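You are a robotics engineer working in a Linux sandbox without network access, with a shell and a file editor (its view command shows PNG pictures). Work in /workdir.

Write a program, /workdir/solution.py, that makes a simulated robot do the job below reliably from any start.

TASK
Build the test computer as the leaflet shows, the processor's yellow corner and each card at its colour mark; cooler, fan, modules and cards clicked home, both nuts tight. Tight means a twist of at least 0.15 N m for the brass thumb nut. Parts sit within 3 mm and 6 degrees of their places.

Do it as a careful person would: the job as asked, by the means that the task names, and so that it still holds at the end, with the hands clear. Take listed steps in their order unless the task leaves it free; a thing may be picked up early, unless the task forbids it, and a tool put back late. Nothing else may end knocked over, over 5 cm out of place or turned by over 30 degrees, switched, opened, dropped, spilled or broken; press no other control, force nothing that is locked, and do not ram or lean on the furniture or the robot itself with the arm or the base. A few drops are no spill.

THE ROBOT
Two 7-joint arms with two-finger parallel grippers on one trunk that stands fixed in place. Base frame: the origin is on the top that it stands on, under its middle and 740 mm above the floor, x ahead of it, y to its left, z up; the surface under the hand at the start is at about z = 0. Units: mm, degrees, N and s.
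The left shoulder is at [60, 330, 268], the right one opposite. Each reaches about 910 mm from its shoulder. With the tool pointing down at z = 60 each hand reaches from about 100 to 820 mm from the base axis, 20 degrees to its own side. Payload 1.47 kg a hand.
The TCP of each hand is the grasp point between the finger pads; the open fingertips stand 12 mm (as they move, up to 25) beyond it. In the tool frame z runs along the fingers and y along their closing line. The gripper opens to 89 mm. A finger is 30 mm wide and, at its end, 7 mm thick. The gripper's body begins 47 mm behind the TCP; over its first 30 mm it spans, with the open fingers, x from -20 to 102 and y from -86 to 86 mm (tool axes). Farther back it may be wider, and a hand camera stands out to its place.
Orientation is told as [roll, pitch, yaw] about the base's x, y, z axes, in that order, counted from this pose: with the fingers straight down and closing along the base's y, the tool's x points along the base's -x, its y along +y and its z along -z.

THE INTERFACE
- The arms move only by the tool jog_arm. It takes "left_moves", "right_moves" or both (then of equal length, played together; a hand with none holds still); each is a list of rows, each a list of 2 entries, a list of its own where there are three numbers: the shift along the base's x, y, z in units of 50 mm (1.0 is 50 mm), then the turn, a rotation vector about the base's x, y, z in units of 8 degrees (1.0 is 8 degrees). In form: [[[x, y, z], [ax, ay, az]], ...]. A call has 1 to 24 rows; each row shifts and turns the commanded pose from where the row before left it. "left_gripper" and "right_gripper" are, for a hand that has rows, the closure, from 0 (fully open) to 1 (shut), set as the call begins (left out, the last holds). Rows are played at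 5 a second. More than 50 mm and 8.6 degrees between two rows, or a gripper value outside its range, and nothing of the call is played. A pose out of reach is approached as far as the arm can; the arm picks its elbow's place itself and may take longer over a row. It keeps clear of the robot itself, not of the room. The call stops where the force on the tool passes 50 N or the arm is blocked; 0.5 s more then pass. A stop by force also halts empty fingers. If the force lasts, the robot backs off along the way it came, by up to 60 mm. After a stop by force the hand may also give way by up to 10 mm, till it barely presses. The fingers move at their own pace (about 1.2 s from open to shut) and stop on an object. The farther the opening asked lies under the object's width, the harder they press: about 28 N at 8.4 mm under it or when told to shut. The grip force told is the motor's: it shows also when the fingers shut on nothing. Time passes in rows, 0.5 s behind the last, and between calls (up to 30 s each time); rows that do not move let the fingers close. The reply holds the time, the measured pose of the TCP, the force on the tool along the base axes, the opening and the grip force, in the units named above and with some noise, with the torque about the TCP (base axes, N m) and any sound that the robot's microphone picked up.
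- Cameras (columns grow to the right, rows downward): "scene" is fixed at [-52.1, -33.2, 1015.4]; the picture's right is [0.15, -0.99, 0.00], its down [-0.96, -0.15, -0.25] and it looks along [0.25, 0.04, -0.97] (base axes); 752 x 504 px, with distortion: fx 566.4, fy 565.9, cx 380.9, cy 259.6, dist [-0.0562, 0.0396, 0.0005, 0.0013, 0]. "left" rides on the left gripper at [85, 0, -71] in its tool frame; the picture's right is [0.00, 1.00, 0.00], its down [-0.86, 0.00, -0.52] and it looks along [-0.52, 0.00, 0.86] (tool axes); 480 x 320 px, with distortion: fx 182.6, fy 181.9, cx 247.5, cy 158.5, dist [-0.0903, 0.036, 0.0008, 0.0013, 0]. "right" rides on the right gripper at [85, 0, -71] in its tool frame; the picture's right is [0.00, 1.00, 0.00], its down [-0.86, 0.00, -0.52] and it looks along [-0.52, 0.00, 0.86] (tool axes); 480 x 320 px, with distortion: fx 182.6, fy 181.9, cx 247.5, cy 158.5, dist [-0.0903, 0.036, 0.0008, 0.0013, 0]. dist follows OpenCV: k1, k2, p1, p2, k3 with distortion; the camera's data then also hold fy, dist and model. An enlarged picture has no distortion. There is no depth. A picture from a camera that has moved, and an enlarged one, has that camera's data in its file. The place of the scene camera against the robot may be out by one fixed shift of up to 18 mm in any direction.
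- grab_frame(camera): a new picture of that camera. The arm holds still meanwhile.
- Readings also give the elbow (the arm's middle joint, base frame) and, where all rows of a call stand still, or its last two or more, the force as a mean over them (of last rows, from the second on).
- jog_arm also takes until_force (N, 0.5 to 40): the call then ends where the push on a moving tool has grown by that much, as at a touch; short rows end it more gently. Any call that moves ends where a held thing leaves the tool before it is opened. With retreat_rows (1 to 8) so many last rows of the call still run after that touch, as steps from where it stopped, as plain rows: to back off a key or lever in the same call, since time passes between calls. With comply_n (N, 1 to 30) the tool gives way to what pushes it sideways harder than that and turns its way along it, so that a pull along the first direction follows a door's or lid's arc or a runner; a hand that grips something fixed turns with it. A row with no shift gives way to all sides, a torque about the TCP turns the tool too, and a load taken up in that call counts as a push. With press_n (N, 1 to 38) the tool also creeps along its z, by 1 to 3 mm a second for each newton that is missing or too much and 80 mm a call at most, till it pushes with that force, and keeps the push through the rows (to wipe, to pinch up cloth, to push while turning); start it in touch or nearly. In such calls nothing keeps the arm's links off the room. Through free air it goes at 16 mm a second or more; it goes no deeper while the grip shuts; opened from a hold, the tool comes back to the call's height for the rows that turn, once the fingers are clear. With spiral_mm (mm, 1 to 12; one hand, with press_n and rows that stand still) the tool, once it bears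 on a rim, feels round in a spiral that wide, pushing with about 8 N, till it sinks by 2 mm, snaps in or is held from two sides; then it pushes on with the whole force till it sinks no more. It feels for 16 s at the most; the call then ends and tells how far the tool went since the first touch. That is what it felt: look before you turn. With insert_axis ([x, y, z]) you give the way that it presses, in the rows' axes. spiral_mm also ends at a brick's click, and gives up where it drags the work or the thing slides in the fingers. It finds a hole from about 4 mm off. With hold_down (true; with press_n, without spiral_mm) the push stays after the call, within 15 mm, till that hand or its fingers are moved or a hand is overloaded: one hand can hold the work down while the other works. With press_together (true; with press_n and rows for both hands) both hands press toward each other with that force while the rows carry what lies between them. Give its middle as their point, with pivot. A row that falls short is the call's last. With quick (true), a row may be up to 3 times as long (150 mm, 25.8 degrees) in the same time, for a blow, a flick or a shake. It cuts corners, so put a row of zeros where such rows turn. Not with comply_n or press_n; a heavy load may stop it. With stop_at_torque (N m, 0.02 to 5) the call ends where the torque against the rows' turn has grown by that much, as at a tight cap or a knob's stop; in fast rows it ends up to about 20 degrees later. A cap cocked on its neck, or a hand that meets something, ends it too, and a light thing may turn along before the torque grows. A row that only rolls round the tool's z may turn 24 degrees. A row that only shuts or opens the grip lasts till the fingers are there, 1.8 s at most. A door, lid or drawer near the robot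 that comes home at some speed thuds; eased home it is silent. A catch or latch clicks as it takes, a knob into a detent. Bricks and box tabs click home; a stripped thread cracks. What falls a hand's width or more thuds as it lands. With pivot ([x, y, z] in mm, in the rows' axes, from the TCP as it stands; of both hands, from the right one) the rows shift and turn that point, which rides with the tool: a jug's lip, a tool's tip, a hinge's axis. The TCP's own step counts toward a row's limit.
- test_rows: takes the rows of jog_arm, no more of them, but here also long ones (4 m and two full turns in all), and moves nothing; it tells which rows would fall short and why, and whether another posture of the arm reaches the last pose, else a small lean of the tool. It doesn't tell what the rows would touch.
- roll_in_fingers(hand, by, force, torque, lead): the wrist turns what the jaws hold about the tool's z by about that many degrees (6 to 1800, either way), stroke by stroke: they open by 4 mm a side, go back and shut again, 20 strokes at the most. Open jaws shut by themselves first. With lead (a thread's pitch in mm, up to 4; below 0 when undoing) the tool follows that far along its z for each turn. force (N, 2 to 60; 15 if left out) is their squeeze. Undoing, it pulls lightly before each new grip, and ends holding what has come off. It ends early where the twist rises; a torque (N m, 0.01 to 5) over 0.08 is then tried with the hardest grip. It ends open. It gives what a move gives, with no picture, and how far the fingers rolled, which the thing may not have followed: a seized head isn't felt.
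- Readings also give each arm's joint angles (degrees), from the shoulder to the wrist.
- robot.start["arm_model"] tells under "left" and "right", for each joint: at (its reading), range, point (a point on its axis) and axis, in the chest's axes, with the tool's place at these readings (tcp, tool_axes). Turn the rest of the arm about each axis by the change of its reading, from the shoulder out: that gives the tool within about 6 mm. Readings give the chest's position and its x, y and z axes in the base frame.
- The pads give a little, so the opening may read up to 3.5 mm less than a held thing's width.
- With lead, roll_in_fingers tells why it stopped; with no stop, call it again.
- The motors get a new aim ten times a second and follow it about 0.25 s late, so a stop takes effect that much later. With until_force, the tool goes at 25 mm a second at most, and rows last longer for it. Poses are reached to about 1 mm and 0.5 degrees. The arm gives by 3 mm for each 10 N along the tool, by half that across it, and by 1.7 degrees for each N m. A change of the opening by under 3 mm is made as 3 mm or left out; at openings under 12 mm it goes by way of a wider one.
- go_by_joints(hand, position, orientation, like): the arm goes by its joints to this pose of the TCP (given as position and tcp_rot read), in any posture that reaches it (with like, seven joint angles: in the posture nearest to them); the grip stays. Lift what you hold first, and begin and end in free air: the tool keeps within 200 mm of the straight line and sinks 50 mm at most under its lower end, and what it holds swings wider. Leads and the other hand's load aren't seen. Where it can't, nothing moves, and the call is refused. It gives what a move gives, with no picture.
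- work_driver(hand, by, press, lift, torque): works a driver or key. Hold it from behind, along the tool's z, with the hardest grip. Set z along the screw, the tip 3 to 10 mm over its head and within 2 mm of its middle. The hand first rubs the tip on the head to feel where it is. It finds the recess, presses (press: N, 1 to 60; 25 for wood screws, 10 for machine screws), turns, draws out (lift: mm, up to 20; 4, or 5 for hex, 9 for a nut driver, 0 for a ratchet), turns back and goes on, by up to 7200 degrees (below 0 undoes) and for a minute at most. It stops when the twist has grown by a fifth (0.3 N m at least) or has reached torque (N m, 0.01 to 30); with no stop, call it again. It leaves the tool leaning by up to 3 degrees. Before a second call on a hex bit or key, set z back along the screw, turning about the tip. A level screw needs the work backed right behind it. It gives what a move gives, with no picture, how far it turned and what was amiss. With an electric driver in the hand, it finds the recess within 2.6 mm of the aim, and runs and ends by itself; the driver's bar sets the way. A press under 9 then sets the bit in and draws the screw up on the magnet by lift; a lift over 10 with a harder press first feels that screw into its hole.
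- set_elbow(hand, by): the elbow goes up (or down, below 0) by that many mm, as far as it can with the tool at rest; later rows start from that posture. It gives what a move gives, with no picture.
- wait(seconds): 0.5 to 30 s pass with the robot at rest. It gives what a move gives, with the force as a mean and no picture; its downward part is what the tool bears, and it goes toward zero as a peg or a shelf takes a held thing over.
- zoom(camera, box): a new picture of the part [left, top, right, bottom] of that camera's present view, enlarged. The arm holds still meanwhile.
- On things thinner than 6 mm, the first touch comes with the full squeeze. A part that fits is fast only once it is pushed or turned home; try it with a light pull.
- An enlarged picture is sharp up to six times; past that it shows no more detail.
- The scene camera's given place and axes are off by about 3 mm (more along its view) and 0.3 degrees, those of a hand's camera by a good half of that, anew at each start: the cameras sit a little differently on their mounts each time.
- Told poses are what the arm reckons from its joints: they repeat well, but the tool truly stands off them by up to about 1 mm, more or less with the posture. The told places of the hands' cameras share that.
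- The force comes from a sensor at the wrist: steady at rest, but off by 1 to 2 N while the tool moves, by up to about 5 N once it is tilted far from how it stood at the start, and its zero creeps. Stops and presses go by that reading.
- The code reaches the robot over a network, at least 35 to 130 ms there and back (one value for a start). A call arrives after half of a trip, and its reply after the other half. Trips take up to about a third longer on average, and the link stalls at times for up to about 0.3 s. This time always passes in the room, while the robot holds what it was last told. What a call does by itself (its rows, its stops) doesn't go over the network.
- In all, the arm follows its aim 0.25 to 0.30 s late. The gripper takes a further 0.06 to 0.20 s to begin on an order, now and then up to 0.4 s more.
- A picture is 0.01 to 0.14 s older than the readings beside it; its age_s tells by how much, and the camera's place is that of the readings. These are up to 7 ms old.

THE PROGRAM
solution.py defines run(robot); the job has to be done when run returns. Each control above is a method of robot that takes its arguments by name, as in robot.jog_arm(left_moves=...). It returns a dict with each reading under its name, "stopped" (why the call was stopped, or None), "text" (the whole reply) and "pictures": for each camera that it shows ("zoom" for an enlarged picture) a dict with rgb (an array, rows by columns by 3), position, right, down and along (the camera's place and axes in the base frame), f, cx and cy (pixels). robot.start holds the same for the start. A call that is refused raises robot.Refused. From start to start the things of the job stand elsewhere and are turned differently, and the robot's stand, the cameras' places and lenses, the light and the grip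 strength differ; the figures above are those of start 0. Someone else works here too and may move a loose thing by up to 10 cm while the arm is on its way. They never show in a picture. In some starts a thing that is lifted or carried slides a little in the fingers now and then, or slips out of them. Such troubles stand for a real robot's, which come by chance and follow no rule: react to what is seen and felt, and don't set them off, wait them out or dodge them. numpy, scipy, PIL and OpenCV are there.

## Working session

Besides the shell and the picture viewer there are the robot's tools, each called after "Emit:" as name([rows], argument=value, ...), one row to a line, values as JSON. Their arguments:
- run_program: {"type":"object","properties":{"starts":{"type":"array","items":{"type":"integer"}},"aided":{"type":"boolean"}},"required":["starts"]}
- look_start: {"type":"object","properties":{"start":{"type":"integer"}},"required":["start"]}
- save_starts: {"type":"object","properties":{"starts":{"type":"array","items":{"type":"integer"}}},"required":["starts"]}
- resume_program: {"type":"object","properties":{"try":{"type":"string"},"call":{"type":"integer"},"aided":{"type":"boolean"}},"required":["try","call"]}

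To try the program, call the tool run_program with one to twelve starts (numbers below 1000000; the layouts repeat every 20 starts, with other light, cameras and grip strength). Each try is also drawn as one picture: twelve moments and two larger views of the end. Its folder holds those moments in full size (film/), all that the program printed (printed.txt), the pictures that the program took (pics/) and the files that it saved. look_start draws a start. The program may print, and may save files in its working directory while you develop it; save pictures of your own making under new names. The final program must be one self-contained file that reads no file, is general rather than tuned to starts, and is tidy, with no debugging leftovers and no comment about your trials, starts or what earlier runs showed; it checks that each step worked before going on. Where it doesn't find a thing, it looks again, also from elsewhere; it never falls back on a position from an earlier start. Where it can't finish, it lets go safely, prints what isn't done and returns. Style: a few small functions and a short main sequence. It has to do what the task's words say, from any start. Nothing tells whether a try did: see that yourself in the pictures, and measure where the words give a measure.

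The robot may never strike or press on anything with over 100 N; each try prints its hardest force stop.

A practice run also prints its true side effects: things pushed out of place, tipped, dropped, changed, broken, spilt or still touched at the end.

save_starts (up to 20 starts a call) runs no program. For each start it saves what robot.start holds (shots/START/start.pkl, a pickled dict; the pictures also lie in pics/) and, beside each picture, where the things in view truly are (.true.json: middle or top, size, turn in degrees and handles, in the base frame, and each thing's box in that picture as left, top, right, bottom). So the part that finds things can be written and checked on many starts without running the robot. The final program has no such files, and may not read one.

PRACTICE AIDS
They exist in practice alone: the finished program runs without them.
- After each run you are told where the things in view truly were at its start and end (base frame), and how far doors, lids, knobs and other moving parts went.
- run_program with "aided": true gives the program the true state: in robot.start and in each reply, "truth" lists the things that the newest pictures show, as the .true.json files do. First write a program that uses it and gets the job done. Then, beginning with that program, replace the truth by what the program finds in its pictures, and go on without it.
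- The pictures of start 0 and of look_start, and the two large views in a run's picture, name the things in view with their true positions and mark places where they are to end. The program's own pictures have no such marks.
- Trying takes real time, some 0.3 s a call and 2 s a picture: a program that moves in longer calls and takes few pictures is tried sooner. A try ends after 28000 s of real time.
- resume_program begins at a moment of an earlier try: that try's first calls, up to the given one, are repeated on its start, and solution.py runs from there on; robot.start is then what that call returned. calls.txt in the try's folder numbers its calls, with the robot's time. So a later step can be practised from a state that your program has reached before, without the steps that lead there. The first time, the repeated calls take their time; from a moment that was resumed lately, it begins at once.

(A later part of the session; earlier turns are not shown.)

```bash
cd /workdir && cat src/g_* src/h_*
```

```text
# ---------------------------------------------------------------- finding the things

MAP = np.dstack(np.mgrid[0:620:4, -600:600:4]).astype(float)    # places on the table
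GREEN, BLUE = (100, 175), (185, 230)                            # hues
LIKELY = 0.1                                                    # how surely a loose part must be recognised


def measure(room, thing, views, doubt, pivot=None):
    """Corrects the thing's pose from the views; tells whether it was there."""
    pivot = frame(thing.middle) if pivot is None else pivot
    match = fit(thing.shape, views, Guess(thing.pose, pivot, doubt), room.solids(thing))
    if match.share > SURE:
        thing.set(match.pose, thing.base)
    return match.share > SURE


def measure_waiting(room, part, views, doubt):
    """Measures a part that waits to be picked; a board may lean either way in its slot."""
    if part.kind.is_board and part.base:
        return measure(room, part, views, (doubt / 1.5, doubt / 1.5, 0.3, 0.2, 3, doubt / 3), part.pose @ part.foot)
    askew = 2 if len(views) > 1 and not part.base else 0.3
    return measure(room, part, views, (doubt, doubt, askew, askew / 2, askew / 2, doubt))


def overlook(room):
    """Parks the arms and takes a wide view from each."""
    for thing in room.chassis, *room.holders:
        if thing.found:
            thing.place = upright(*thing.place[:2, 3], 0, yaw_of(thing.place))
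    for arm in sorted(room.arms, key=lambda arm: arm.pose[1, 3] * arm.chain.mirror):
        arm.park()
    return {arm: arm.look((300, -170 * arm.chain.mirror, 0), 290) for arm in room.arms}


def nearest_first(room, point):
    return sorted(room.arms, key=lambda arm: np.linalg.norm(arm.pose[:3, 3] - point))


def balanced(view):
    """The view's picture without its colour cast, taking the table for grey."""
    return (view.rgb * 128 / np.median(view.rgb, (0, 1))).astype(np.float32)


def has_hue(rgb, hues):
    hue, saturation, _ = cv2.split(cv2.cvtColor(rgb, cv2.COLOR_RGB2HSV))
    return (hues[0] < hue) & (hue < hues[1]) & (saturation > 0.15)


def mapped(view, picture, height):
    """A picture of the view laid out on the map, as if all that it shows were at this height."""
    spots = view.project(np.dstack([MAP, np.full(MAP.shape[:2], height)])).astype(np.float32)
    return cv2.remap(picture.astype(np.float32), spots, None, cv2.INTER_LINEAR)


def rectangles(views, hues, plate, count):
    """Poses in which a plate, given as a box, best covers what has these hues."""
    mask = np.max([mapped(view, has_hue(balanced(view), hues), plate[2] + plate[5]) for view in views], 0)
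    around, scores = np.dstack(np.mgrid[-180:181:4, -180:181:4]), []
    for yaw in range(0, 180, 3):
        out = (np.abs(around @ upright(0, 0, 0, yaw)[:2, :2]) - plate[3:5]).max(2)
        scores.append(cv2.filter2D(mask, -1, 2. * (out < 0) - (out < 12), borderType=cv2.BORDER_CONSTANT))
    scores = np.array(scores)
    for _ in range(count):
        turn, *cell = np.unravel_index(scores.argmax(), scores.shape)
        scores[:, np.linalg.norm(MAP - MAP[*cell], axis=2) < 170] = 0
        for quarter in range(4):
            yield upright(*MAP[*cell], 0, 3 * turn + 90 * quarter) @ frame(-plate[:3] * (1, 1, 0))


def locate(room, thing, wide):
    """Finds the chassis or a holder, where it was or else by its colour; gives the view that shows it."""
    def check(doubt):
        view = nearest_first(room, thing.middle)[0].look(thing.pose[:3, 3], 170)
        return measure(room, thing, [view], doubt) and measure(room, thing, [view], (1, 1, 0.3, 0.1, 0.1, 0.5))

    if thing.found and check((3, 3, 0.3, 0.1, 0.1, 1.5)):
        return
    loaded = Shape(thing.shape.boxes, [thing.shape.edges] + [
        turned(part.shape.edges[::3], part.place) for part in room.parts if part.base is thing])
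    plate = (GREEN, CHASSIS.boxes[1], 1) if thing is room.chassis else (BLUE, thing.shape.boxes[0], 2)
    matches = [fit(loaded, [wide[nearest_first(room, pose[:3, 3])[0]]], Guess(pose, pose, (6, 6, 0.3, 0.1, 0.1, 3)), [])
               for pose in rectangles(wide.values(), *plate)]
    thing.place = max(matches, key=lambda match: match.share).pose
    if not check((3, 3, 0.3, 0.1, 0.1, 1.5)):
        thing.place = NOWHERE
        raise Trouble(f'the {thing.name} is not to be seen')


def sharp(view):
    """Where the view has clear edges."""
    smooth = np.log(cv2.GaussianBlur(balanced(view), (0, 0), 0.8) + 20)
    return cv2.morphologyEx(smooth, cv2.MORPH_GRADIENT, np.ones((3, 3))).max(2) > 0.2


def locate_leaflet(room, wide):
    """Takes the nearest long edge across the far side of the table for the leaflet's foot."""
    edges = np.max([mapped(view, sharp(view) & ~view.cover(room.solids(), 6), 0) for view in wide.values()], 0)
    points, lines = MAP[(edges > 0.3) & (MAP[..., 0] > 360)], [(600, 0, 0)]
    for yaw in range(-10, 11):
        counts = np.bincount((points @ (1, np.tan(np.radians(yaw))) // 4).astype(int))
        lines += [(4 * k, yaw, counts[k]) for k in np.flatnonzero(counts > 45)[:3]]
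    nearest = min(lines)[0]
    room.put_leaflet(*max((line for line in lines if line[0] < nearest + 30), key=lambda line: line[2] - line[0] / 2)[:2])


def main_colour(views, points, solids):
    """Which of red, green and blue (0, 1 or 2) the points show most."""
    colours = np.concatenate([view.colours(points[view.shows(points, solids)]) for view in views])
    if len(colours) < 3:
        raise Trouble('a colour is not to be seen')
    return np.median(colours - colours.mean(1, keepdims=True), 0).argmax()


def read_marks(room):
    middles = [apply(room.chassis.pose, (*mark.mean(0), 15.5)) for mark in MARKS]
    views = [arm.look(middles[1], 150) for arm in room.arms]
    for view in views:
        seen = fit(CHASSIS, [view], Guess(room.chassis.pose, room.chassis.pose, (3, 3, 0.3, 0.1, 0.1, 0.5)), [])
        view.move(room.chassis.pose @ inv(seen.pose))
    spread = np.c_[np.r_[circle(0, 0, 2), circle(0, 0, 4)], np.zeros(24)]
    marks = {main_colour(views, middle + spread, room.solids()): seat for middle, seat in zip(middles, CARD_SEATS)}
    if len(marks) < 3:
        raise Trouble('the colour marks cannot be told apart')
    room.marks = marks


def changes(view, before):
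    """Where the view differs from an earlier one from about the same place."""
    spots = np.dstack(np.meshgrid(*map(np.arange, view.rgb.shape[1::-1])))
    source = before.project(view.ground(spots, 15)).astype(np.float32)
    now, then = (np.log(cv2.GaussianBlur(rgb, (0, 0), 0.7) + 30) for rgb in (
        balanced(view), cv2.remap(balanced(before), source, None, cv2.INTER_LINEAR, borderMode=cv2.BORDER_REPLICATE)))
    return np.maximum(now - cv2.dilate(then, np.ones((3, 3))), cv2.erode(then, np.ones((3, 3))) - now).max(2) > 0.15


def unexplained(room, view, before):
    """Where the view shows something that is not accounted for."""
    odd = sharp(view) & ~view.cover(room.solids() + COLUMNS + [STAND, room.leaflet], 3)
    for holder in room.holders:
        bare = view.cover([(holder.pose, holder.shape.boxes[:1])], -3) & ~view.cover(room.solids(holder), 5)
        odd |= bare & ~has_hue(cv2.GaussianBlur(balanced(view), (0, 0), 1), BLUE)
    if before:
        odd |= changes(view, before) & view.cover(room.solids(), 3)
    filled = cv2.morphologyEx(odd.astype(np.uint8), cv2.MORPH_CLOSE, np.ones((5, 5)))
    return cv2.morphologyEx(filled, cv2.MORPH_OPEN, np.ones((5, 5)))


def suspects(room, view, before):
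    """The places and radii of the things in the view that are not accounted for."""
    blobs = cv2.dilate(unexplained(room, view, before), np.ones((7, 7)))
    for contour in cv2.findContours(blobs, cv2.RETR_EXTERNAL, cv2.CHAIN_APPROX_SIMPLE)[0]:
        middle, radius = cv2.minEnclosingCircle(view.ground(contour[:, 0], 15)[:, :2].astype(np.float32))
        if 0 < middle[0] < 600 and abs(middle[1]) < 520:
            yield np.r_[middle, 15], radius - 6


def recognise(room, part, views, place):
    """How surely the part lies near the place, in any way, from 0 to 1; and its likeliest pose."""
    shape, solids, slack = part.shape, room.solids(part), 1 + part.shape.radius / 15

    def refit(pose, views):
        pivot = frame(apply(pose, shape.middle) - views[0].eye) @ views[0].camera
        pose, share, least = fit(shape, views, Guess(pose, pivot, (slack, slack, 6, 7, 7, 7)), solids)
        usual = 1 if tilt_of(pose) < 25 or shape is NUT else 0.85
        return usual * (share + least) / 2 * np.mean([contrast(view, shape, pose) for view in views]) ** 2, pose

    rough = sorted((refit(pose, views[:1]) for pose in likely_poses(shape, views[0], place, 5 + 7 * slack)), key=by_worth)
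    poses = [pose for _, pose in rough[-8:]] + [part.pose] * int(part.found)
    return max((refit(pose, views) for pose in poses), key=by_worth)


def put_at_rest(room, part, pose, view, doubt=12):
    """Takes this for the loose part's pose: on what lies under it, and the right way round of those that look alike."""
    middle = apply(pose, part.shape.middle)
    if part.shape is BAR and tilt_of(pose) > 90:
        pose = pose @ frame((0, 0, 8), (180, 0, 0))
    if tilt_of(pose) < 7:
        pose = upright(*middle, yaw_of(pose)) @ frame(-part.shape.middle)
    points, away = apply(pose, part.shape.hull), unit(middle - view.eye)
    steps, solids = np.linspace(-doubt, doubt, 97), near(room.solids(part) + [TABLE], middle, part.shape.radius + 15)
    gaps = np.array([distance_to(solids, points + step * away).min() for step in steps])
    part.set(frame(steps[(np.abs(gaps) + 0.1 * np.abs(steps)).argmin()] * away) @ pose, None)
    if part.shape is NUT:
        part.place = part.pose @ upright(0, 0, 0, np.degrees(np.arctan2(pose[2, 1], pose[2, 0])))
    if part.shape is PROCESSOR and tilt_of(pose) < 60:
        part.place = part.pose @ upright(0, 0, 0, 90 * yellow_corner(part, view))


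def yellow_corner(part, view):
    """By how many quarter turns the processor's yellow corner is off the one where it is taken to be."""
    patch = np.c_[circle(-17.3, -17.3, 1.2), np.full(12, 2.6)]
    corners = [view.colours(apply(part.pose @ upright(0, 0, 0, 90 * k), patch)) for k in range(4)]
    return np.argmax([np.median(colours[:, 1] - colours[:, 2]) for colours in corners])


def search_from(room, part, wide, before):
    """Looks closer at what these wide views show, the likeliest first; tells whether the part is there."""
    last, places = room.holders[0].middle if part.last_seen is None else part.last_seen, []
    for arm, view in wide.items():
        for place, radius in suspects(room, view, before.get(arm)):
            size = np.exp(-abs(np.log(max(radius, 1) / part.shape.radius)))
            far = np.linalg.norm(place - last) / 2 + np.linalg.norm(place - view.eye)
            if size > 0.35:
                places.append((far - 400 * size, min(1.5 * size, 1), arm, place))
    best = LIKELY, None, None
    for _, size, arm, place in sorted(places, key=by_worth)[:8]:
        view = arm.look(place, max(85, part.shape.radius + 25))
        worth, pose = recognise(room, part, [view], place)
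        best = max(best, (worth * size, pose, view), key=by_worth)
        if best[0] > 0.35:
            break
    if best[2]:
        put_at_rest(room, part, *best[1:])
    return part.found


def search_elsewhere(room, part):
    """Looks for the part from other places than where the arms are parked."""
    for arm, (x, y) in itertools.product(room.arms, ((300, 0), (380, -200), (380, 200), (480, -60))):
        try:
            arm.go(upright(x, y * arm.chain.mirror, 420, 180) @ DOWN)
        except Trouble:
            continue
        found = search_from(room, part, {arm: arm.look(arm.pose[:3, 3] * (0.85, 1, 0), 290)}, {})
        arm.park()
        if found:
            return
    raise Trouble('it is not to be seen')


def survey(room):
    """Finds the chassis, the holders, the leaflet and the parts that wait to be fitted."""
    for arm in room.arms:
        if arm.mount is arm.told_mount and arm.gap > OPEN - 1:
            arm.calibrate()
    wide = overlook(room)
    for thing in room.chassis, *room.holders:
        locate(room, thing, wide)
    locate_leaflet(room, wide)
    if not room.marks:
        read_marks(room)
    waiting = [part for part in room.parts if part.base not in (room.chassis, *room.arms)]
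    for part in waiting:
        if not part.found or not any(is_there(room, arm, part) for arm in nearest_first(room, part.middle)):
            part.lose()
    for part in sorted(waiting, key=lambda part: (part.shape is NUT, part.shape is COOLER)):
        if not part.found:
            search_from(room, part, wide, room.before)


def is_there(room, arm, part):
    view = arm.look(part.middle, max(85, part.shape.radius + 25))
    if not measure_waiting(room, part, [view], 3):
        return False
    if part.shape is PROCESSOR and yellow_corner(part, view):
        put_at_rest(room, part, part.pose, view)
    return True


def inspect(room, part):
    """Finds out from close by just how a loose part lies."""
    def choices():
        for arm, yaw, back in itertools.product(room.arms, range(0, 360, 45), (30, -40)):
            hover = upright(*part.middle[:2], 175 + part.shape.radius, yaw) @ DOWN @ frame((back, 0, 0))
            posture, margin = arm.posture_for([hover])
            yield margin + back / 10 - np.abs(hover - arm.pose)[:2].sum() / 100, arm, hover, posture

    worth, arm, hover, posture = max(choices(), key=by_worth)
    if worth < -20:
        raise Trouble('it is out of reach')
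    arm.travel(posture, hover)
    arm.grip(OPEN)
    views, = arm.look_twice(part.middle, part.shape.radius + 30)
    worth, pose = recognise(room, part, views, part.middle)
    if worth < LIKELY:
        raise Trouble('it is not where it was')
    put_at_rest(room, part, pose, views[0], 4)


# ---------------------------------------------------------------- taking the parts

LEANS = range(-30, 76, 5)    # about the closing line; above 0 the hand's camera is on the upper side


def holds(arm, part):
    return max(part.kind.width - 3.5, 0.7) < arm.gap < part.kind.width + 3


def lowest(tool, gap):
    return apply(tool, skin(hand_boxes(gap), 200))[:, 2].min()


def loose_grips(part):
    """Grips for a part that lies askew: as deep as its bed allows, and leaning toward its own upright."""
    kind, bed = part.kind, apply(part.pose, part.shape.hull)[:, 2].min()
    tip, asides = fingertip(kind.width), np.linspace(-0.4, 0.4, 5) * part.shape.radius
    for yaw, pitch, aside, higher in itertools.product(kind.grip_yaws, range(-180, 180, 10), asides, (0, 4, 8)):
        tool = part.pose @ upright(*part.shape.middle, yaw) @ DOWN @ frame(turn=(0, pitch, 0)) @ frame((aside, 0, 15 - tip))
        lean, askew = np.degrees(np.arcsin(tool[2, :2].clip(-1, 1)))
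        if tool[2, 2] < 0 and -32 < lean < 50 and abs(askew) < 35:
            tool = backed(tool, max(bed + 2 - lowest(tool, kind.width), 0) + higher)
            x, _, z = apply(inv(tool), part.middle)
            depth, left = tip - z, max(LEANS[0] - pitch, pitch - 55, 0)
            if depth > 0:
                worth = 3 * min(depth, 12) - abs(x) + x * np.sin(np.radians(pitch)) * 1.5
                yield worth - left - 0.1 * abs(pitch) - 0.2 * abs(lean) - abs(askew), inv(part.pose) @ tool


def best_grip(room, part, grips, for_seat):
    """The arm, grip and first posture that leave most room at the part, and at its seat if it is to go there."""
    best, pose = (-1e3, None), part.gripped_pose
    for worth, grip in sorted(grips, key=by_worth, reverse=True):
        if worth < best[0]:
            break
        shut = 5 + 10 * room.hand_room(pose @ grip, part.kind.width + 2, part)
        for arm in room.arms:
            most = worth - 0.02 * abs(pose[1, 3] - arm.chain.points[0, 1])
            needed = max(25 + best[0] - most, TOO_TIGHT)
            if needed < min(25, shut):
                margin, posture = approach(room, arm, part, pose, grip)
                if for_seat and margin > needed:
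                    margin = min(margin, best_seat(room, arm, part, grip)[0])
                if margin > needed:
                    best = most + min(margin, shut, 25) - 25, (arm, grip, posture)
    return best[1]


def reach_for(room, part, arm, grip, posture):
    """Closes in on the part, looking again at each stage, till the fingers are round it."""
    def tool():
        return part.gripped_pose @ grip

    views = []
    note('pick', arm.side, 'tilt', tilt_of(part.pose), 'tool tilt', tilt_of(tool() @ DOWN), 'mid', apply(inv(grip), part.shape.middle)) #DEV
    arm.travel(posture, above(backed(tool(), 50), part, inv(grip)))
    arm.grip(part.kind.opening)
    clear = apply(part.pose, part.shape.skin)[:, 2].max() + 12 - lowest(tool(), arm.gap)
    for span, doubt in (40, 3), (5, 1):
        views.append(arm.look(part.middle, part.shape.span + span))
        if not measure_waiting(room, part, views, doubt):
            raise Trouble('it is not where it was')
        arm.glide(backed(tool(), clear), until_force=8)
    arm.glide(backed(tool(), 3), within=0.7, until_force=6)
    if arm.touch(tool()) > 2.5:
        raise Trouble('the fingers met something')


def pick(room, part, arm, grip, posture):
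    reach_for(room, part, arm, grip, posture)
    arm.grip(0)
    if not holds(arm, part):
        raise Trouble('the fingers missed it')
    part.base, part.place = arm, frame((inv(arm.pose) @ part.gripped_pose @ grip)[:3, 3] * (1, 0, 1)) @ inv(grip)
    arm.rise()


def free_spots(room, part):
    """Places on the table with much room round them and in easy reach of both hands, each after its worth."""
    spots = MAP[35:115:5, 40:261:5].reshape(-1, 2) @ np.eye(2, 3) + 5 * UP
    free = distance_to(room.solids(part) + COLUMNS + [STAND, room.leaflet], spots) - part.shape.radius
    away = np.linalg.norm(spots[:, None, :2] - [arm.chain.points[0, :2] for arm in room.arms], axis=2)
    worth = np.minimum(free, 70) - 0.3 * np.maximum(np.abs(away - 480) - 170, 0).sum(1) - 1e3 * (free < 15)
    for _ in range(8):
        best = worth.argmax()
        yield worth[best], spots[best] * (1, 1, 0)
        worth[np.linalg.norm(spots - spots[best], axis=1) < 50] -= 100


def lay_down(room, arm, part):
    """Sets the held part on a free place of the table, as nearly upright as the hand can."""
    def choices():
        spots = list(free_spots(room, part))
        for lean in LEANS:
            tool = DOWN @ frame(turn=(0, lean, 0))
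            bottom = apply(tool @ part.place, part.shape.hull)[:, 2].min()
            drop = max(bottom + 1.5 - lowest(tool, arm.gap), 0)
            tool = frame(-apply(tool @ part.place, part.shape.middle) * (1, 1, 0) + (drop - bottom) * UP) @ tool
            for (worth, spot), yaw in itertools.product(spots, range(0, 360, 30)):
                yield worth / 3 - tilt_of(tool @ part.place) - drop - 0.1 * abs(lean), upright(*spot, yaw) @ tool

    for _, tool in sorted(choices(), key=by_worth, reverse=True):
        margin, posture = approach(room, arm, part, tool @ part.place, inv(part.place))
        if margin > 12:
            break
    else:
        raise Trouble('there is no room to set it down')
    note('lay', tool[:3, 3], 'tool tilt', tilt_of(tool @ DOWN), 'part tilt', tilt_of(tool @ part.place), 'margin', margin) #DEV
    arm.travel(posture, above(backed(tool, 50), part, part.place))
    arm.glide(backed(tool, 25), within=3, until_force=8)
    arm.touch(backed(tool, -3), 2.5)
    part.set(part.pose, None)
    arm.grip(part.kind.opening)
    arm.rise()


def take(room, part):
    """Gets the part into a hand, in a grip in which it can be fitted; first rights or moves it if need be."""
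    for _ in range(4):
        if not part.found:
            search_elsewhere(room, part)
        if part.base is None:
            inspect(room, part)
        room.before = overlook(room)
        choice = tilt_of(part.pose) < 30 and best_grip(room, part, part.kind.grips(), True)
        if choice:
            return pick(room, part, *choice)
        choice = not part.kind.is_board and best_grip(room, part, loose_grips(part), False)
        if not choice:
            break
        pick(room, part, *choice)
        lay_down(room, choice[0], part)
    raise Trouble('no hand can take it to its place')
```

```bash
cd /workdir && cat src/i_* src/j_* && cat dev/log.py dev/x7.py dev/build.py
```

```text
# ---------------------------------------------------------------- fitting the parts

SLIDES = (1.5, 0.3, 1.5, 0.3, 2, 0.3), (4, 0.3, 7, 0.3, 4, 0.3), (5, 0.3, 7, 0.3, 14, 0.3)    # in the fingers
PAD = frame((0, 0, 17))
TWIST = 0.22    # N m, for the nuts


def measure_held(part, views, fingers):
    """Corrects the part's place in the fingers, where it may have slid."""
    best, weights = Match(None, SURE - 0.05, 0), (1, 0.03, 1, 8, 1, 0.03) if part.kind.is_board else 1
    for doubt in SLIDES:
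        match = fit(part.shape, views, Guess(fingers @ part.place, fingers @ PAD, np.array(doubt) * weights), [])
        best = match if match.share > best.share + 0.05 else best
        if best.share > 0.75:
            break
    if best.pose is None:
        raise Trouble('it is not seen in the fingers')
    part.place = inv(fingers) @ best.pose
    if part.kind.is_board:
        tilt = np.degrees(np.arcsin(part.place[1, 2]))
        note('tilt', tilt) #DEV
        part.place = PAD @ frame(turn=(-tilt, 0, 0)) @ inv(PAD) @ part.place


def show(room, arm, part):
    """Shows a board to the other hand's camera, since its own sees it edge on; a card's colour tells its seat."""
    mirror = arm.chain.mirror
    arm.go(upright(330, 30 * mirror, 290, 180 - 17.4 * mirror) @ DOWN)
    view = room.other(arm).look(apply(arm.pose, (0, 0, 28)), part.shape.radius + 15)
    fingers, share, _ = fit(FINGER_BACKS, [view], Guess(arm.pose, arm.pose, (1.5, 0.01, 1.5, 0.01, 0.01, 0.01)), [])
    if share < SURE:
        raise Trouble('the fingers are not to be seen')
    view.hand = [(fingers, hand_boxes(arm.gap))]
    measure_held(part, [view], fingers)
    if part.shape is CARD:
        pose, faces = fingers @ part.place, np.mgrid[-1:2:2, -50:51:10, -54:0:6].reshape(3, -1).T
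        part.seat = room.marks[main_colour([view], apply(pose, faces), [(pose, CARD.boxes)])]


def stud_offset(room, arm, part):
    """By how much the part's stud, or the one nearer to the camera, stands off its place on the chassis."""
    tips = [room.chassis.pose @ upright(*stud, 118) for stud in STUDS if abs(stud[0] - part.seat[0]) < 100]
    tip = min(tips, key=lambda tip: np.linalg.norm((tip - arm.pose @ arm.mount)[:3, 3]))
    pose, share, _ = fit(STUD, [arm.look(tip[:3, 3], 25)], Guess(tip, tip, (1.5, 1.5, 0.2, 0.01, 0.01, 0.01)), [])
    return frame((inv(tip) @ pose)[:3, 3] * (share > 0.6))


def line_up(room, arm, part):
    """Brings the part to just over its seat, measuring both on the way; gives the seat's pose on the chassis."""
    def seated():
        return room.chassis.pose @ seat @ inv(part.place)

    def measure_both(views, doubt):
        if not measure(room, room.chassis, views, doubt):
            raise Trouble('the chassis is not where it was')
        if not part.kind.is_board:
            measure_held(part, [arm.look(part.middle, part.shape.span + 10)] if len(views) > 1 else views, arm.pose)

    if part.kind.is_board:
        show(room, arm, part)
    margin, posture, seat = best_seat(room, arm, part, inv(part.place))
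    note('seat', margin, yaw_of(seat)) #DEV
    if margin < 2 * TOO_TIGHT:
        if not part.kind.is_board:
            lay_down(room, arm, part)
        raise Trouble('its seat cannot be reached in this grip')
    arm.travel(posture, above(backed(seated(), 50), part, part.place))
    measure_both(*arm.look_twice(apply(room.chassis.pose, part.seat), 110), (2.5, 2.5, 1.5, 0.1, 0.1, 1))
    if part.shape in (BAR, NUT):
        seat = stud_offset(room, arm, part) @ seat
    arm.glide(above(seated(), part, part.place), within=2)
    arm.glide(raised(seated(), part.kind.entry + 10), until_force=8)
    measure_both([arm.look(apply(room.chassis.pose, part.seat), 75)], (0.3, 0.3, 0.2, 0.05, 0.05, 0.1))
    arm.glide(raised(seated(), part.kind.entry + 2), within=0.5, until_force=6)
    return seat


def click_in(arm, part, seated):
    arm.sounds = ''
    height = arm.touch(raised(seated, -4)) - 4
    note('touch', height) #DEV
    if height > 4 and not part.kind.is_board:
        arm.feel_round()
        arm.relax()
        note('felt', (inv(seated) @ arm.pose)[:3, 3]) #DEV
    arm.bear_down(part.kind.force, seated[2, 3] - 4, 6 * part.kind.is_board)
    arm.ease()
    note('press', arm.clicked(), (inv(seated) @ arm.pose)[:3, 3]) #DEV
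    return arm.clicked()


def feel_in(arm, part, seated):
    """Lowers the part till it, or the fingers, come to rest; tries a little to the side while it sits on a rim."""
    for x, y in (0, 0), *circle(0, 0, 1.2, 4), *circle(0, 0, 2.2, 8):
        arm.glide(frame((x, y, part.kind.entry + 2)) @ seated, 4, within=0.5)
        height = arm.touch(frame((x, y, -4)) @ seated) - 4
        note('touch', height) #DEV
        if height < 7.5:
            arm.ease()
            return True
    return False


def start_thread(arm, part, seated):
    """Feels the nut onto its stud and turns it under a light push; a light pull shows whether the thread took it."""
    unloaded = arm.force
    height = arm.touch(raised(seated, 0))
    arm.feel_round()
    note('touch', height, 'sank to', (inv(seated) @ arm.pose)[:3, 3]) #DEV
    start = arm.aim
    arm.twist(STROKE, press_n=6)
    arm.relax()
    arm.jog(raised(arm.aim, 3), 1)
    note('pull', arm.force - unloaded) #DEV
    if unloaded[2] - arm.force[2] < 3:
        return False
    arm.ease()
    arm.grip(part.kind.opening)
    arm.jog(start)
    return True


def put(room, part):
    """Puts the held part in its place and lets go of it."""
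    arm, insert = part.base, click_in if part.kind.force else start_thread if part.shape is NUT else feel_in
    for _ in range(2):
        seat = line_up(room, arm, part)
        if insert(arm, part, room.chassis.pose @ seat @ inv(part.place)):
            part.base, part.place = room.chassis, seat
            arm.grip(part.kind.width + 8)
            return arm
        arm.rise()
    if not part.kind.is_board:
        lay_down(room, arm, part)
    raise Trouble('it did not go in')


def return_to(room, part):
    """Brings a hand back over a part that is on its seat; its fingers go round a nut."""
    _, grip = next(part.kind.grips())
    _, posture, seat, arm = max(((*best_seat(room, arm, part, grip), arm) for arm in room.arms), key=by_worth)
    arm.travel(posture, above(backed(room.chassis.pose @ seat @ grip, 50), part, inv(grip)))
    if part.shape is NUT:
        part.place = seat
        if not measure(room, part, *arm.look_twice(part.middle, 45), (2, 2, 4, 0.3, 0.3, 0.1)):
            part.lose()
            raise Trouble('it is not on its stud')
        reach_for(room, part, arm, raised(grip, 3), posture)
        part.place = seat
    return arm


def tighten(part, arm):
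    """Runs the nut down its stud, stroke by stroke, till it bears the twist without turning."""
    start = upright(*arm.pose[:2, 3], part.pose[2, 3] + 6.5 + fingertip(part.kind.width), yaw_of(arm.pose @ DOWN)) @ DOWN
    for _ in range(30):
        arm.glide(start, within=2)
        arm.yield_through([STILL] * 4, gap=0, comply_n=2)
        tight = holds(arm, part) and arm.twist(STROKE, stop_at_torque=TWIST)
        note('T', arm.reply[arm.side + '_wrist_torque']) #DEV
        arm.play([STILL], part.kind.width + 8)
        if tight:
            return
    raise Trouble('it does not get tight')


def nudge(arm, part, shift):
    """Drags the processor off the socket's rim with the shut fingertips on its lid."""
    lid = upright(*apply(part.pose, (0, 0, 4.6)) + fingertip(0) * UP, yaw_of(arm.pose @ DOWN)) @ DOWN
    arm.glide(above(lid), gap=0)
    arm.glide(raised(lid, 8), until_force=8)
    arm.touch(raised(lid, -5), 2.5)
    row = (shift + 1.5 * unit(shift)) / 12 / 50
    arm.yield_through([STILL] * 2 + [[list(row), [0, 0, 0]]] * 12, press_n=3)
    arm.rise()


def check_seat(room, part, arm):
    """Measures a part that has been let go against the chassis, from the same two places."""
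    seat = part.place
    for _ in range(4):
        arm.grip(OPEN)
        wide, close = arm.look_twice(part.middle, 110, part.shape.span + 15)
        seen = measure(room, room.chassis, wide, (1, 1, 0.3, 0.05, 0.05, 0.5))
        seen = seen and measure(room, part, close, (2.5, 2.5, 1.5, 2, 2, 2))
        off = inv(seat) @ part.place
        note('check', off[:3, 3], turn_between(np.eye(4), off)) #DEV
        if seen and np.abs(off[:3, 3]).max() < 2 and tilt_of(off) < (1.6 if part.shape is PROCESSOR else 3):
            return
        if not seen or part.shape is not PROCESSOR:
            break
        nudge(arm, part, (room.chassis.pose @ seat - part.pose)[:3, 3] * (1, 1, 0))
    if part.shape is NUT:
        part.place = seat
    else:
        part.set(part.pose, None)
    raise Trouble('it does not sit right')


# ---------------------------------------------------------------- the job

ATTEMPTS = 7


def draw_back(room):
    """Sees what the hands still hold, and lifts them clear of the work."""
    for arm in room.arms:
        arm.call('wait', seconds=0.5)
        arm.aim, load = arm.pose, arm.load()
        if load and not holds(arm, load):
            load.lose()
        if not arm.load() and arm.gap < OPEN - 10:
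            arm.grip(arm.gap + 10)
        arm.rise()


def install(room, part):
    if part.base not in (room.chassis, *room.arms):
        take(room, part)
    arm = return_to(room, part) if part.base is room.chassis else put(room, part)
    if part.shape is NUT:
        tighten(part, arm)
    arm.rise()
    if not part.kind.force:
        check_seat(room, part, arm)


def persist(room, part):
    """Installs the part; after any trouble it looks at everything afresh and tries again."""
    for attempt in range(ATTEMPTS):
        try:
            if attempt:
                draw_back(room)
                if part.base is None:
                    part.lose()
            if attempt or not room.marks:
                survey(room)
            install(room, part)
            return True
        except (Trouble, room.robot.Refused) as trouble:
            print(f'{part.name}: {trouble}')
    return False


def finish(room):
    """Sets down what a hand still holds and takes both hands away from the work."""
    try:
        draw_back(room)
        for arm in room.arms:
            if arm.load():
                lay_down(room, arm, arm.load())
            arm.park()
    except (Trouble, room.robot.Refused) as trouble:
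        print(f'While drawing back: {trouble}')


def run(robot):
    room = Room(robot)
    left = list(itertools.dropwhile(lambda part: persist(room, part), room.parts))
    finish(room)
    print('Not done: ' + ', '.join(part.name for part in left) if left else 'The computer is built.')
import pickle as _pk, time as _tm, traceback as _tb
np.set_printoptions(precision=2,suppress=True,linewidth=170)
_STD=('stops so far','clock','left_','right_','chest','head pan','left joints allow','right joints allow')
class Log:
    def __init__(s,robot): s._r=robot; s.start=robot.start; s.Refused=robot.Refused; s.n=0; s.truth=robot.start.get('truth')
    def __getattr__(s,name):
        def call(**k):
            t=_tm.time()
            try: r=getattr(s._r,name)(**k); c=_G['time'].setdefault(name,[0,0]); c[0]+=1; c[1]+=_tm.time()-t
            except s._r.Refused as e: print('  REFUSED',name,e); raise
            s.n+=1; _G['n']=s.n
            if r.get('truth'): s.truth=_G['truth']=r['truth']
            side=k.get('hand') or ('left' if 'left_moves' in k else 'right' if 'right_moves' in k else None)
            if side:
                extra=[l for l in r['text'].split('\n') if l and not l.startswith(_STD)]
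                o={a:b for a,b in k.items() if not a.endswith('_moves') and a not in('hand','position','orientation','like','insert_axis')}
                o={a.split('_')[-1]:(round(b,2) if isinstance(b,float) else b) for a,b in o.items()}
                print('  #%d %.0fs %s %s %s p%s r%s F%s g%.1f/%.0f %s %s'%(s.n,r['clock'],name[:3],side[0],o or '',r[side+'_position'],r[side+'_tcp_rot'],r[side+'_contact_force'],r[side+'_finger_gap'],r[side+'_grasp_force'],[round(x) for x in r[side+'_joint angles']] if name[0]!='j' else '',' | '.join(extra)[:400]))
            return r
        return call
_G={'time':{},'n':0,'fits':[],'cp':{}}
_NAMES={id(v):k for k,v in globals().items() if isinstance(v,Shape)}
def _keep(v):
    if not hasattr(v,'_d'): v._d=dict(rgb=v.rgb.astype(np.uint8),f=v.f,cx=v.centre[0],cy=v.centre[1],camera=v.camera,hand=v.hand)
    return v._d
_fit=fit
def fit(shape,views,guess,solids):
    pose,share,_=r=_fit(shape,views,guess,solids)
    if _G.get('quiet'): return r
    D=inv(guess.pivot)@pose@inv(guess.pose)@guess.pivot; name=_NAMES.get(id(shape),'?')
    print('  fit#%d'%len(_G['fits']),name,'%.2f'%share,np.r_[D[:3,3],turn_between(np.eye(4),D)])
    _G['fits'].append(dict(name=name,n=_G['n'],prior=guess.pose,pivot=guess.pivot,pose=pose,share=share,doubt=guess.doubt,solids=solids,views=[_keep(v) for v in views]))
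    return r
def _quiet(f,label):
    def g(*a):
        q=_G.get('quiet'); _G['quiet']=True; t=_tm.process_time()
        try: r=f(*a)
        finally: _G['quiet']=q
        label(a,r,_tm.process_time()-t); return r
    return g
def _rec(a,m,t):
    room,part,views,place=a; w,pose=m
    print('  rec#%d'%len(_G['fits']),_NAMES[id(part.shape)],'%.2f'%w,'x%d'%len(views),apply(pose,part.shape.middle).round(),'tilt %.0f'%tilt_of(pose))
    _G['fits'].append(dict(name=_NAMES[id(part.shape)],n=_G['n'],place=place,pose=pose,share=w,solids=room.solids(part),views=[_keep(v) for v in views],truth=_G.get('truth')))
recognise=_quiet(recognise,_rec)
def _save(): _pk.dump(_G['fits'],open('fits.pkl','wb')); _pk.dump(_G['cp'],open('cp.pkl','wb'))
def _slim(start): return {k:({s:{a:b for a,b in p.items() if a!='rgb'} for s,p in v.items()} if k=='pictures' else v) for k,v in start.items()}
def checkpoint(room,key):
    nodes=room.things+room.arms
    plain=lambda o:{k:v for k,v in vars(o).items() if isinstance(v,(np.ndarray,bool,int,float,tuple))}
    _G['cp'][key]=_pk.loads(_pk.dumps(dict(n=_G['n'],start=_G['start'],nodes=[plain(o) for o in nodes],bases=[None if t.base is None else nodes.index(t.base) for t in room.things],room={'leaflet':room.leaflet,'marks':room.marks},calibrated=[a.mount is not a.told_mount for a in room.arms],key=key)))
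def make_room(robot):
    if 'CP' not in globals():
        _G['start']=_slim(robot.start); return Room(robot),False
    now=robot.start; robot.start=_G['start']=CP['start']; room=Room(robot); robot.start=now; nodes=room.things+room.arms
    for o,d in zip(nodes,CP['nodes']): vars(o).update(d)
    for t,b in zip(room.things,CP['bases']): t.base=None if b is None else nodes[b]
    for a in room.arms: a.read(now)
    vars(room).update(CP['room']); robot.n=_G['n']=CP['n']
    return room,True

def note(*a): print('  *',*[np.round(x,2) if isinstance(x,float) else x for x in a])
_persist,_survey=persist,survey
def survey(room):
    _survey(room); k='s%d'%_G['n']; checkpoint(room,k); note('surveyed',k,[p.name for p in room.parts if not p.found])
_overlook=overlook
def overlook(room):
    w=_overlook(room); _G['cp']['wide%d'%_G['n']]={a.side:_keep(v) for a,v in w.items()}; return w
def run(robot):
    robot=Log(robot); t0=_tm.time(); left=[]
    try:
        room,resumed=make_room(robot)
        for k,part in enumerate(room.parts):
            if part.done or k in globals().get('SKIP',()): continue
            if k>globals().get('LAST',99): break
            print('==',k,part.name,'call',_G['n']); checkpoint(room,k)
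            if resumed and part.base is not None and not room.before: room.before={}
            part.done=_persist(room,part)
            if not part.done: left.append(k); break
        finish(room)
    except Exception: _tb.print_exc(); left.append('crash')
    _save(); print('RESULT',left or 'built','real %.0f cpu %.0f'%(_tm.time()-t0,_tm.process_time()),*['%s %d/%.0f'%(k[:3],*v) for k,v in _G['time'].items()],' '*3000+'.')
import sys,glob,pickle,base64,zlib,re
parts=sorted(glob.glob('/workdir/src/[a-y]_*.py')); args=sys.argv[1:]
text=''.join(open(p).read() for p in parts)
if not args: text=''.join(l for l in text.splitlines(True) if not l.rstrip().endswith('#DEV'))
if '--resume' in args:
    i=args.index('--resume'); run,key=args[i+1:i+3]; del args[i:i+3]
    cps=pickle.load(open('/workdir/runs/%s/cp.pkl'%run,'rb')); cp=cps[int(key) if key.isdigit() else key]
    text+='\nimport pickle,base64,zlib\nCP=pickle.loads(zlib.decompress(base64.b64decode(%r)))\n'%base64.b64encode(zlib.compress(pickle.dumps(cp))).decode()
    print('resume at call',cp['n'])
for extra in args: text+='\n\n'+(open(extra).read() if extra.endswith('.py') else extra)+'\n'
open('/workdir/solution.py','w').write(text)
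print(len(text.splitlines()),'lines')
```

```bash
cd /workdir; cat dev/ed.py dev/sum.py dev/l.sh dev/g3.py dev/dv.py dev/r1.py
```

```text
def sub(path,old,new,n=1):
    path=path if '/' in path else __import__('glob').glob('/workdir/src/%s_*.py'%path)[0]
    s=open(path).read(); assert s.count(old)==n,(path,old,s.count(old)); open(path,'w').write(s.replace(old,new))
def between(path,a,b,new):
    path=path if '/' in path else __import__('glob').glob('/workdir/src/%s_*.py'%path)[0]
    s=open(path).read(); i=s.index(a); j=s.index(b,i+1) if b else len(s); open(path,'w').write(s[:i]+new+s[j:])
import sys,re,glob
pre=sys.argv[1] if len(sys.argv)>1 else sorted(glob.glob('runs/*'))[-1][5:8]
only=sys.argv[2] if len(sys.argv)>2 else None   # 'bad' = only parts with trouble, or regex of part heads
for d in sorted(glob.glob('runs/%s*'%pre)):
    out=''; strokes=0
    for l in open(d+'/printed.txt'):
        l=re.sub(r"stops so far: \d+, the hardest at \d+ N( \| )?","",l.rstrip("\n")); t=l.strip()
        if t in('','.'): continue
        if l.startswith('=='): out+='\n@'+l[3:].replace('memory module','mem').replace(' call ','#')+':'; continue
        if l.startswith('RESULT'): out+='\n@'+t[:120].strip(); continue
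        m=re.match(r'fit#(\d+) (\S+) ([\d.]+) \[(.*)\]',t)
        if m:
            v=[float(x) for x in m[4].split()]; big=max(map(abs,v))
            out+=' %s%d'%(m[2][0]+m[2][-1].lower(),round(100*float(m[3])))+('(#%s %s)'%(m[1],','.join('%.0f'%x for x in v)) if (big>4.5 or float(m[3])<.5) and m[2]!='?' else ''); continue
        m=re.match(r'#(\d+) (\d+)s (\w+) (\w) (.*)',t)
        if m:
            if "'gripper': 1.0}" in t: out+=' [g%s]'%(re.search(r' g([\d.]+)',t)[1])
            ex=re.split(r' g[\d.]+/\d+ ?(?:\[[^\]]*\])? ?',t)[-1].strip()
            ex=re.sub(r'stopped in row \d+ \(\w+ hand\): the force on the tool changed by as much[^|]*','' if "'force': 4" in t or "'force': 2.5" in t else 'TOUCH',ex).replace('heard: snap','').replace('; the commanded pose is now the measured one','').strip(' |')
            if ex: out+=' <#%s %s>'%(m[1],ex[:150])
            continue
        t=re.sub(r'\s+',' ',t); t=re.sub(r'(\d\.\d)\d+',r'\1',t) if not t.startswith(('* T','rec')) else t
        t=t.replace(', ',',').replace('[ ','[').replace(' ]',']').replace('. ',' ').replace('.]',']')
        if t.startswith('* T '): out+=' T%.0f'%(100*float(t.strip(']').split(',')[-1])); continue
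        if t.startswith('* surveyed'): out=re.sub(r'( (\?\?|[A-Z][a-z])\d+)+(?=( rec#.*)?$)','',out)
        out+=' '+(t[2:] if t.startswith('*') else '{%s}'%t if t.startswith('rec') else '\n   !! '+t+'\n     ')[:400]
    out=re.sub(r'( \[g2[23]\.[0-9]\] T-?[0-9]+){2,}',' T..',out); out=re.sub(r' <#\d+ [^>]*(torque|spiral|sank|twist|felt|press)[^>]*>','',out)
    blocks=out.split('\n@')
    if only=='bad': blocks=[b for b in blocks if '!!' in b or '<#' in b or b.startswith('RESULT')]
    elif only: blocks=[b for b in blocks if re.match(only,b) or b.startswith('RESULT')]
    print('#####',d[5:],'\n'.join(b[:int(sys.argv[3]) if len(sys.argv)>3 else 2500] for b in blocks))
#!/bin/bash
# l.sh RUN FROM TO : log lines between two call numbers
awk -v a=$2 -v b=$3 '/^  #[0-9]+ /{n=substr($1,2)+0} n>=a&&n<=b' /workdir/runs/$1*/printed.txt | sed -E "s/stops so far: [0-9]+, the hardest at [0-9]+ N//; s/; the commanded pose is now the measured one//; s/, /,/g; s/the force on the tool changed by as much.*/TOUCH/; s/'pivot': \[[^]]*\]//; s/np.float64//g; s/ +/ /g" | cut -c1-${4:-170}
from dv import *
ims=[]
for spec in sys.argv[1:]:
    run,names=spec.split(':'); F=fits(run+'*')
    for name in names.split(','):
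      for k,f in enumerate(F):
        if name=='rec' and 'place' in f or f['name']==name or name==str(k):
            for d in f['views']:
                v=viewof(d); im=draw(v,[(shape_of(f['name']),f['pose'])],2,f['solids'])
                cv2.putText(im,'%s %d %s %.2f t%.0f'%(run[-3:],k,f['name'],f['share'],tilt_of(f['pose'])),(3,20),0,.7,(255,255,0),2); ims.append(im)
if len(ims)>4: ims=[cv2.resize(im,None,fx=2/3,fy=2/3,interpolation=cv2.INTER_AREA) for im in ims]
montage(ims[:12],2 if len(ims)<=4 else 3,'v/a.png')
import sys,glob,pickle,time,json
sys.path[:0]=['/workdir']
exec(''.join(open(p).read() for p in sorted(glob.glob('/workdir/src/[a-z]_*.py'))))
from tools import montage
np.set_printoptions(precision=2,suppress=True,linewidth=170)
def camof(p):
    C=frame(p['position']); C[:3,:3]=np.c_[p['right'],p['down'],p['along']]; return C
def delta(A,B):
    D=inv(A)@B; return np.r_[D[:3,3],turn_between(np.eye(4),D)]
def draw(v,items,scale=2,solids=[]):
    im=cv2.resize(v.rgb.astype(np.uint8),None,fx=scale,fy=scale,interpolation=cv2.INTER_CUBIC)
    for shape,pose in items:
        P,n,s=v.edges(shape,pose,solids)
        if not len(P): continue
        u=v.project(apply(pose,P)); m,f=v.nearest_edges(u,n,s,1.5)
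        for a,mm,ff in zip(u,m,f):
            cv2.circle(im,tuple(np.round((a+.5)*scale-.5).astype(int).tolist()),1,(0,255,0) if ff and abs(mm)<.5 else (255,255,0) if ff and abs(mm)<1 else (255,0,255),-1)
    return im
def shape_of(n): return globals()[n]
def guess_of(f): return Guess(f['prior'],f['pivot'],f['doubt'])
def viewof(d): return View(d,d['camera'],d['hand'])
def fits(run): return pickle.load(open(glob.glob('/workdir/runs/%s/fits.pkl'%run)[0],'rb'))
class _R:
    class Refused(Exception): pass
def room_at(run,key):
    CP=pickle.load(open('/workdir/runs/%s/cp.pkl'%run,'rb'))[key]
    r=_R(); r.start=CP['start']; room=Room(r); nodes=room.things+room.arms
    for o,d in zip(nodes,CP['nodes']): vars(o).update(d)
    for t,b in zip(room.things,CP['bases']): t.base=None if b is None else nodes[b]
    vars(room).update(CP['room']); return room
def data(run): return pickle.load(open('/workdir/runs/%s/data.pkl'%run,'rb'))
NAMES={'processor':'processor','cooler':'processor cooler','fan':'cooler fan','regulator':'regulator module','memory module':'memory module','card':'card','clamp bar':'clamp bar','nut':'brass thumb nut','chassis':'test computer chassis','chip holder':'chip holder','card holder':'card holder'}
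EXTRA={5:[dict(name='brass thumb nut',centre=[166,-312,11],yaw=140,tilt=90)]}
def truth_of(layout):
    T={}
    for f in glob.glob('/workdir/shots/%d/pics/*.true.json'%layout):
        d=json.load(open(f)); d=d if isinstance(d,list) else d.get('things',d)
        for t in d: T[(t['name'],tuple(t['centre']))]=t
    return list(T.values())
from dv import *
from dv import _R
from multiprocessing import Pool
exec(open('dev/truthroom.py').read())
def make(lay):
    r=_R(); r.start=pickle.load(open('shots/%d/start.pkl'%lay,'rb')); room=Room(r); T=truth_of(lay)+EXTRA.get(lay,[])
    set_from_truth(room,T); L=[t for t in T if 'leaflet' in t['name']]
    for arm in room.arms:
        place=upright(345,-350*arm.chain.mirror,500,180)@DOWN; J,M=arm.follow(arm.chain.postures(place),[place]); arm.joints=J[(10*np.minimum(M,0)-np.abs(J[:,0]-65)).argmax()]; arm.pose=arm.aim=place
    return room
def why(arm,joints):
    chain=arm.chain; balls=chain.balls(joints[None]); links=(chain.owner>0)&(chain.owner<6)
    S=[TABLE,STAND,arm.room.leaflet]+arm.room.solids()[:1]
    return dict(own=chain.own_clearance(balls)[0]-15,slack=3*(chain.slack(joints[None])[0]-4),wall=(balls[...,1]-chain.radii).min()-WALL_Y,sol=(distance_to(S,balls[:,links])-chain.radii[links]).min()-10,bent=2*min(joints[3]-35,joints[5]-15))
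def one(lay):
    cv2.setNumThreads(1); room=make(lay); out='%2d'%lay
    for k,p in enumerate(room.parts):
        if p.shape is CARD: pass
        c=best_grip(room,p,p.kind.grips(),True) if p.found and p.shape is not NUT else None
        if c:
            arm,g,_=c; a,b=approach(room,arm,p,p.pose,g)[0],best_seat(room,arm,p,g)[0]; t=tilt_of(g@DOWN); y=apply(g,(0,0,24.6))[1]
            if min(a,b)<14 or t>25 or abs(y)>5: out+=' %d%s%s%.0f/%.0f(p%.0f y%.0f)'%(k,p.name[0],arm.side[0].upper(),a,b,t,y)
        else:
            G=list(p.kind.grips()); G=G[:1] if p.shape is NUT else G
            out+=' [%s seat %s]'%(p.name[0],'/'.join('%.0f'%max(best_seat(room,a,p,g)[0] for _,g in G) for a in room.arms))
            if p.shape is not NUT: out+='[pick %s]'%'/'.join('%.0f'%max(approach(room,a,p,p.pose,g)[0] for _,g in G) for a in room.arms)
        p.base,p.place=room.chassis,upright(*p.seat,p.kind.seat_yaws[0])
    return out
if __name__=='__main__':
    with Pool(2) as P:
        for o in P.imap(one,[int(a) for a in sys.argv[1:]] or range(20)): print(o,flush=True)
```

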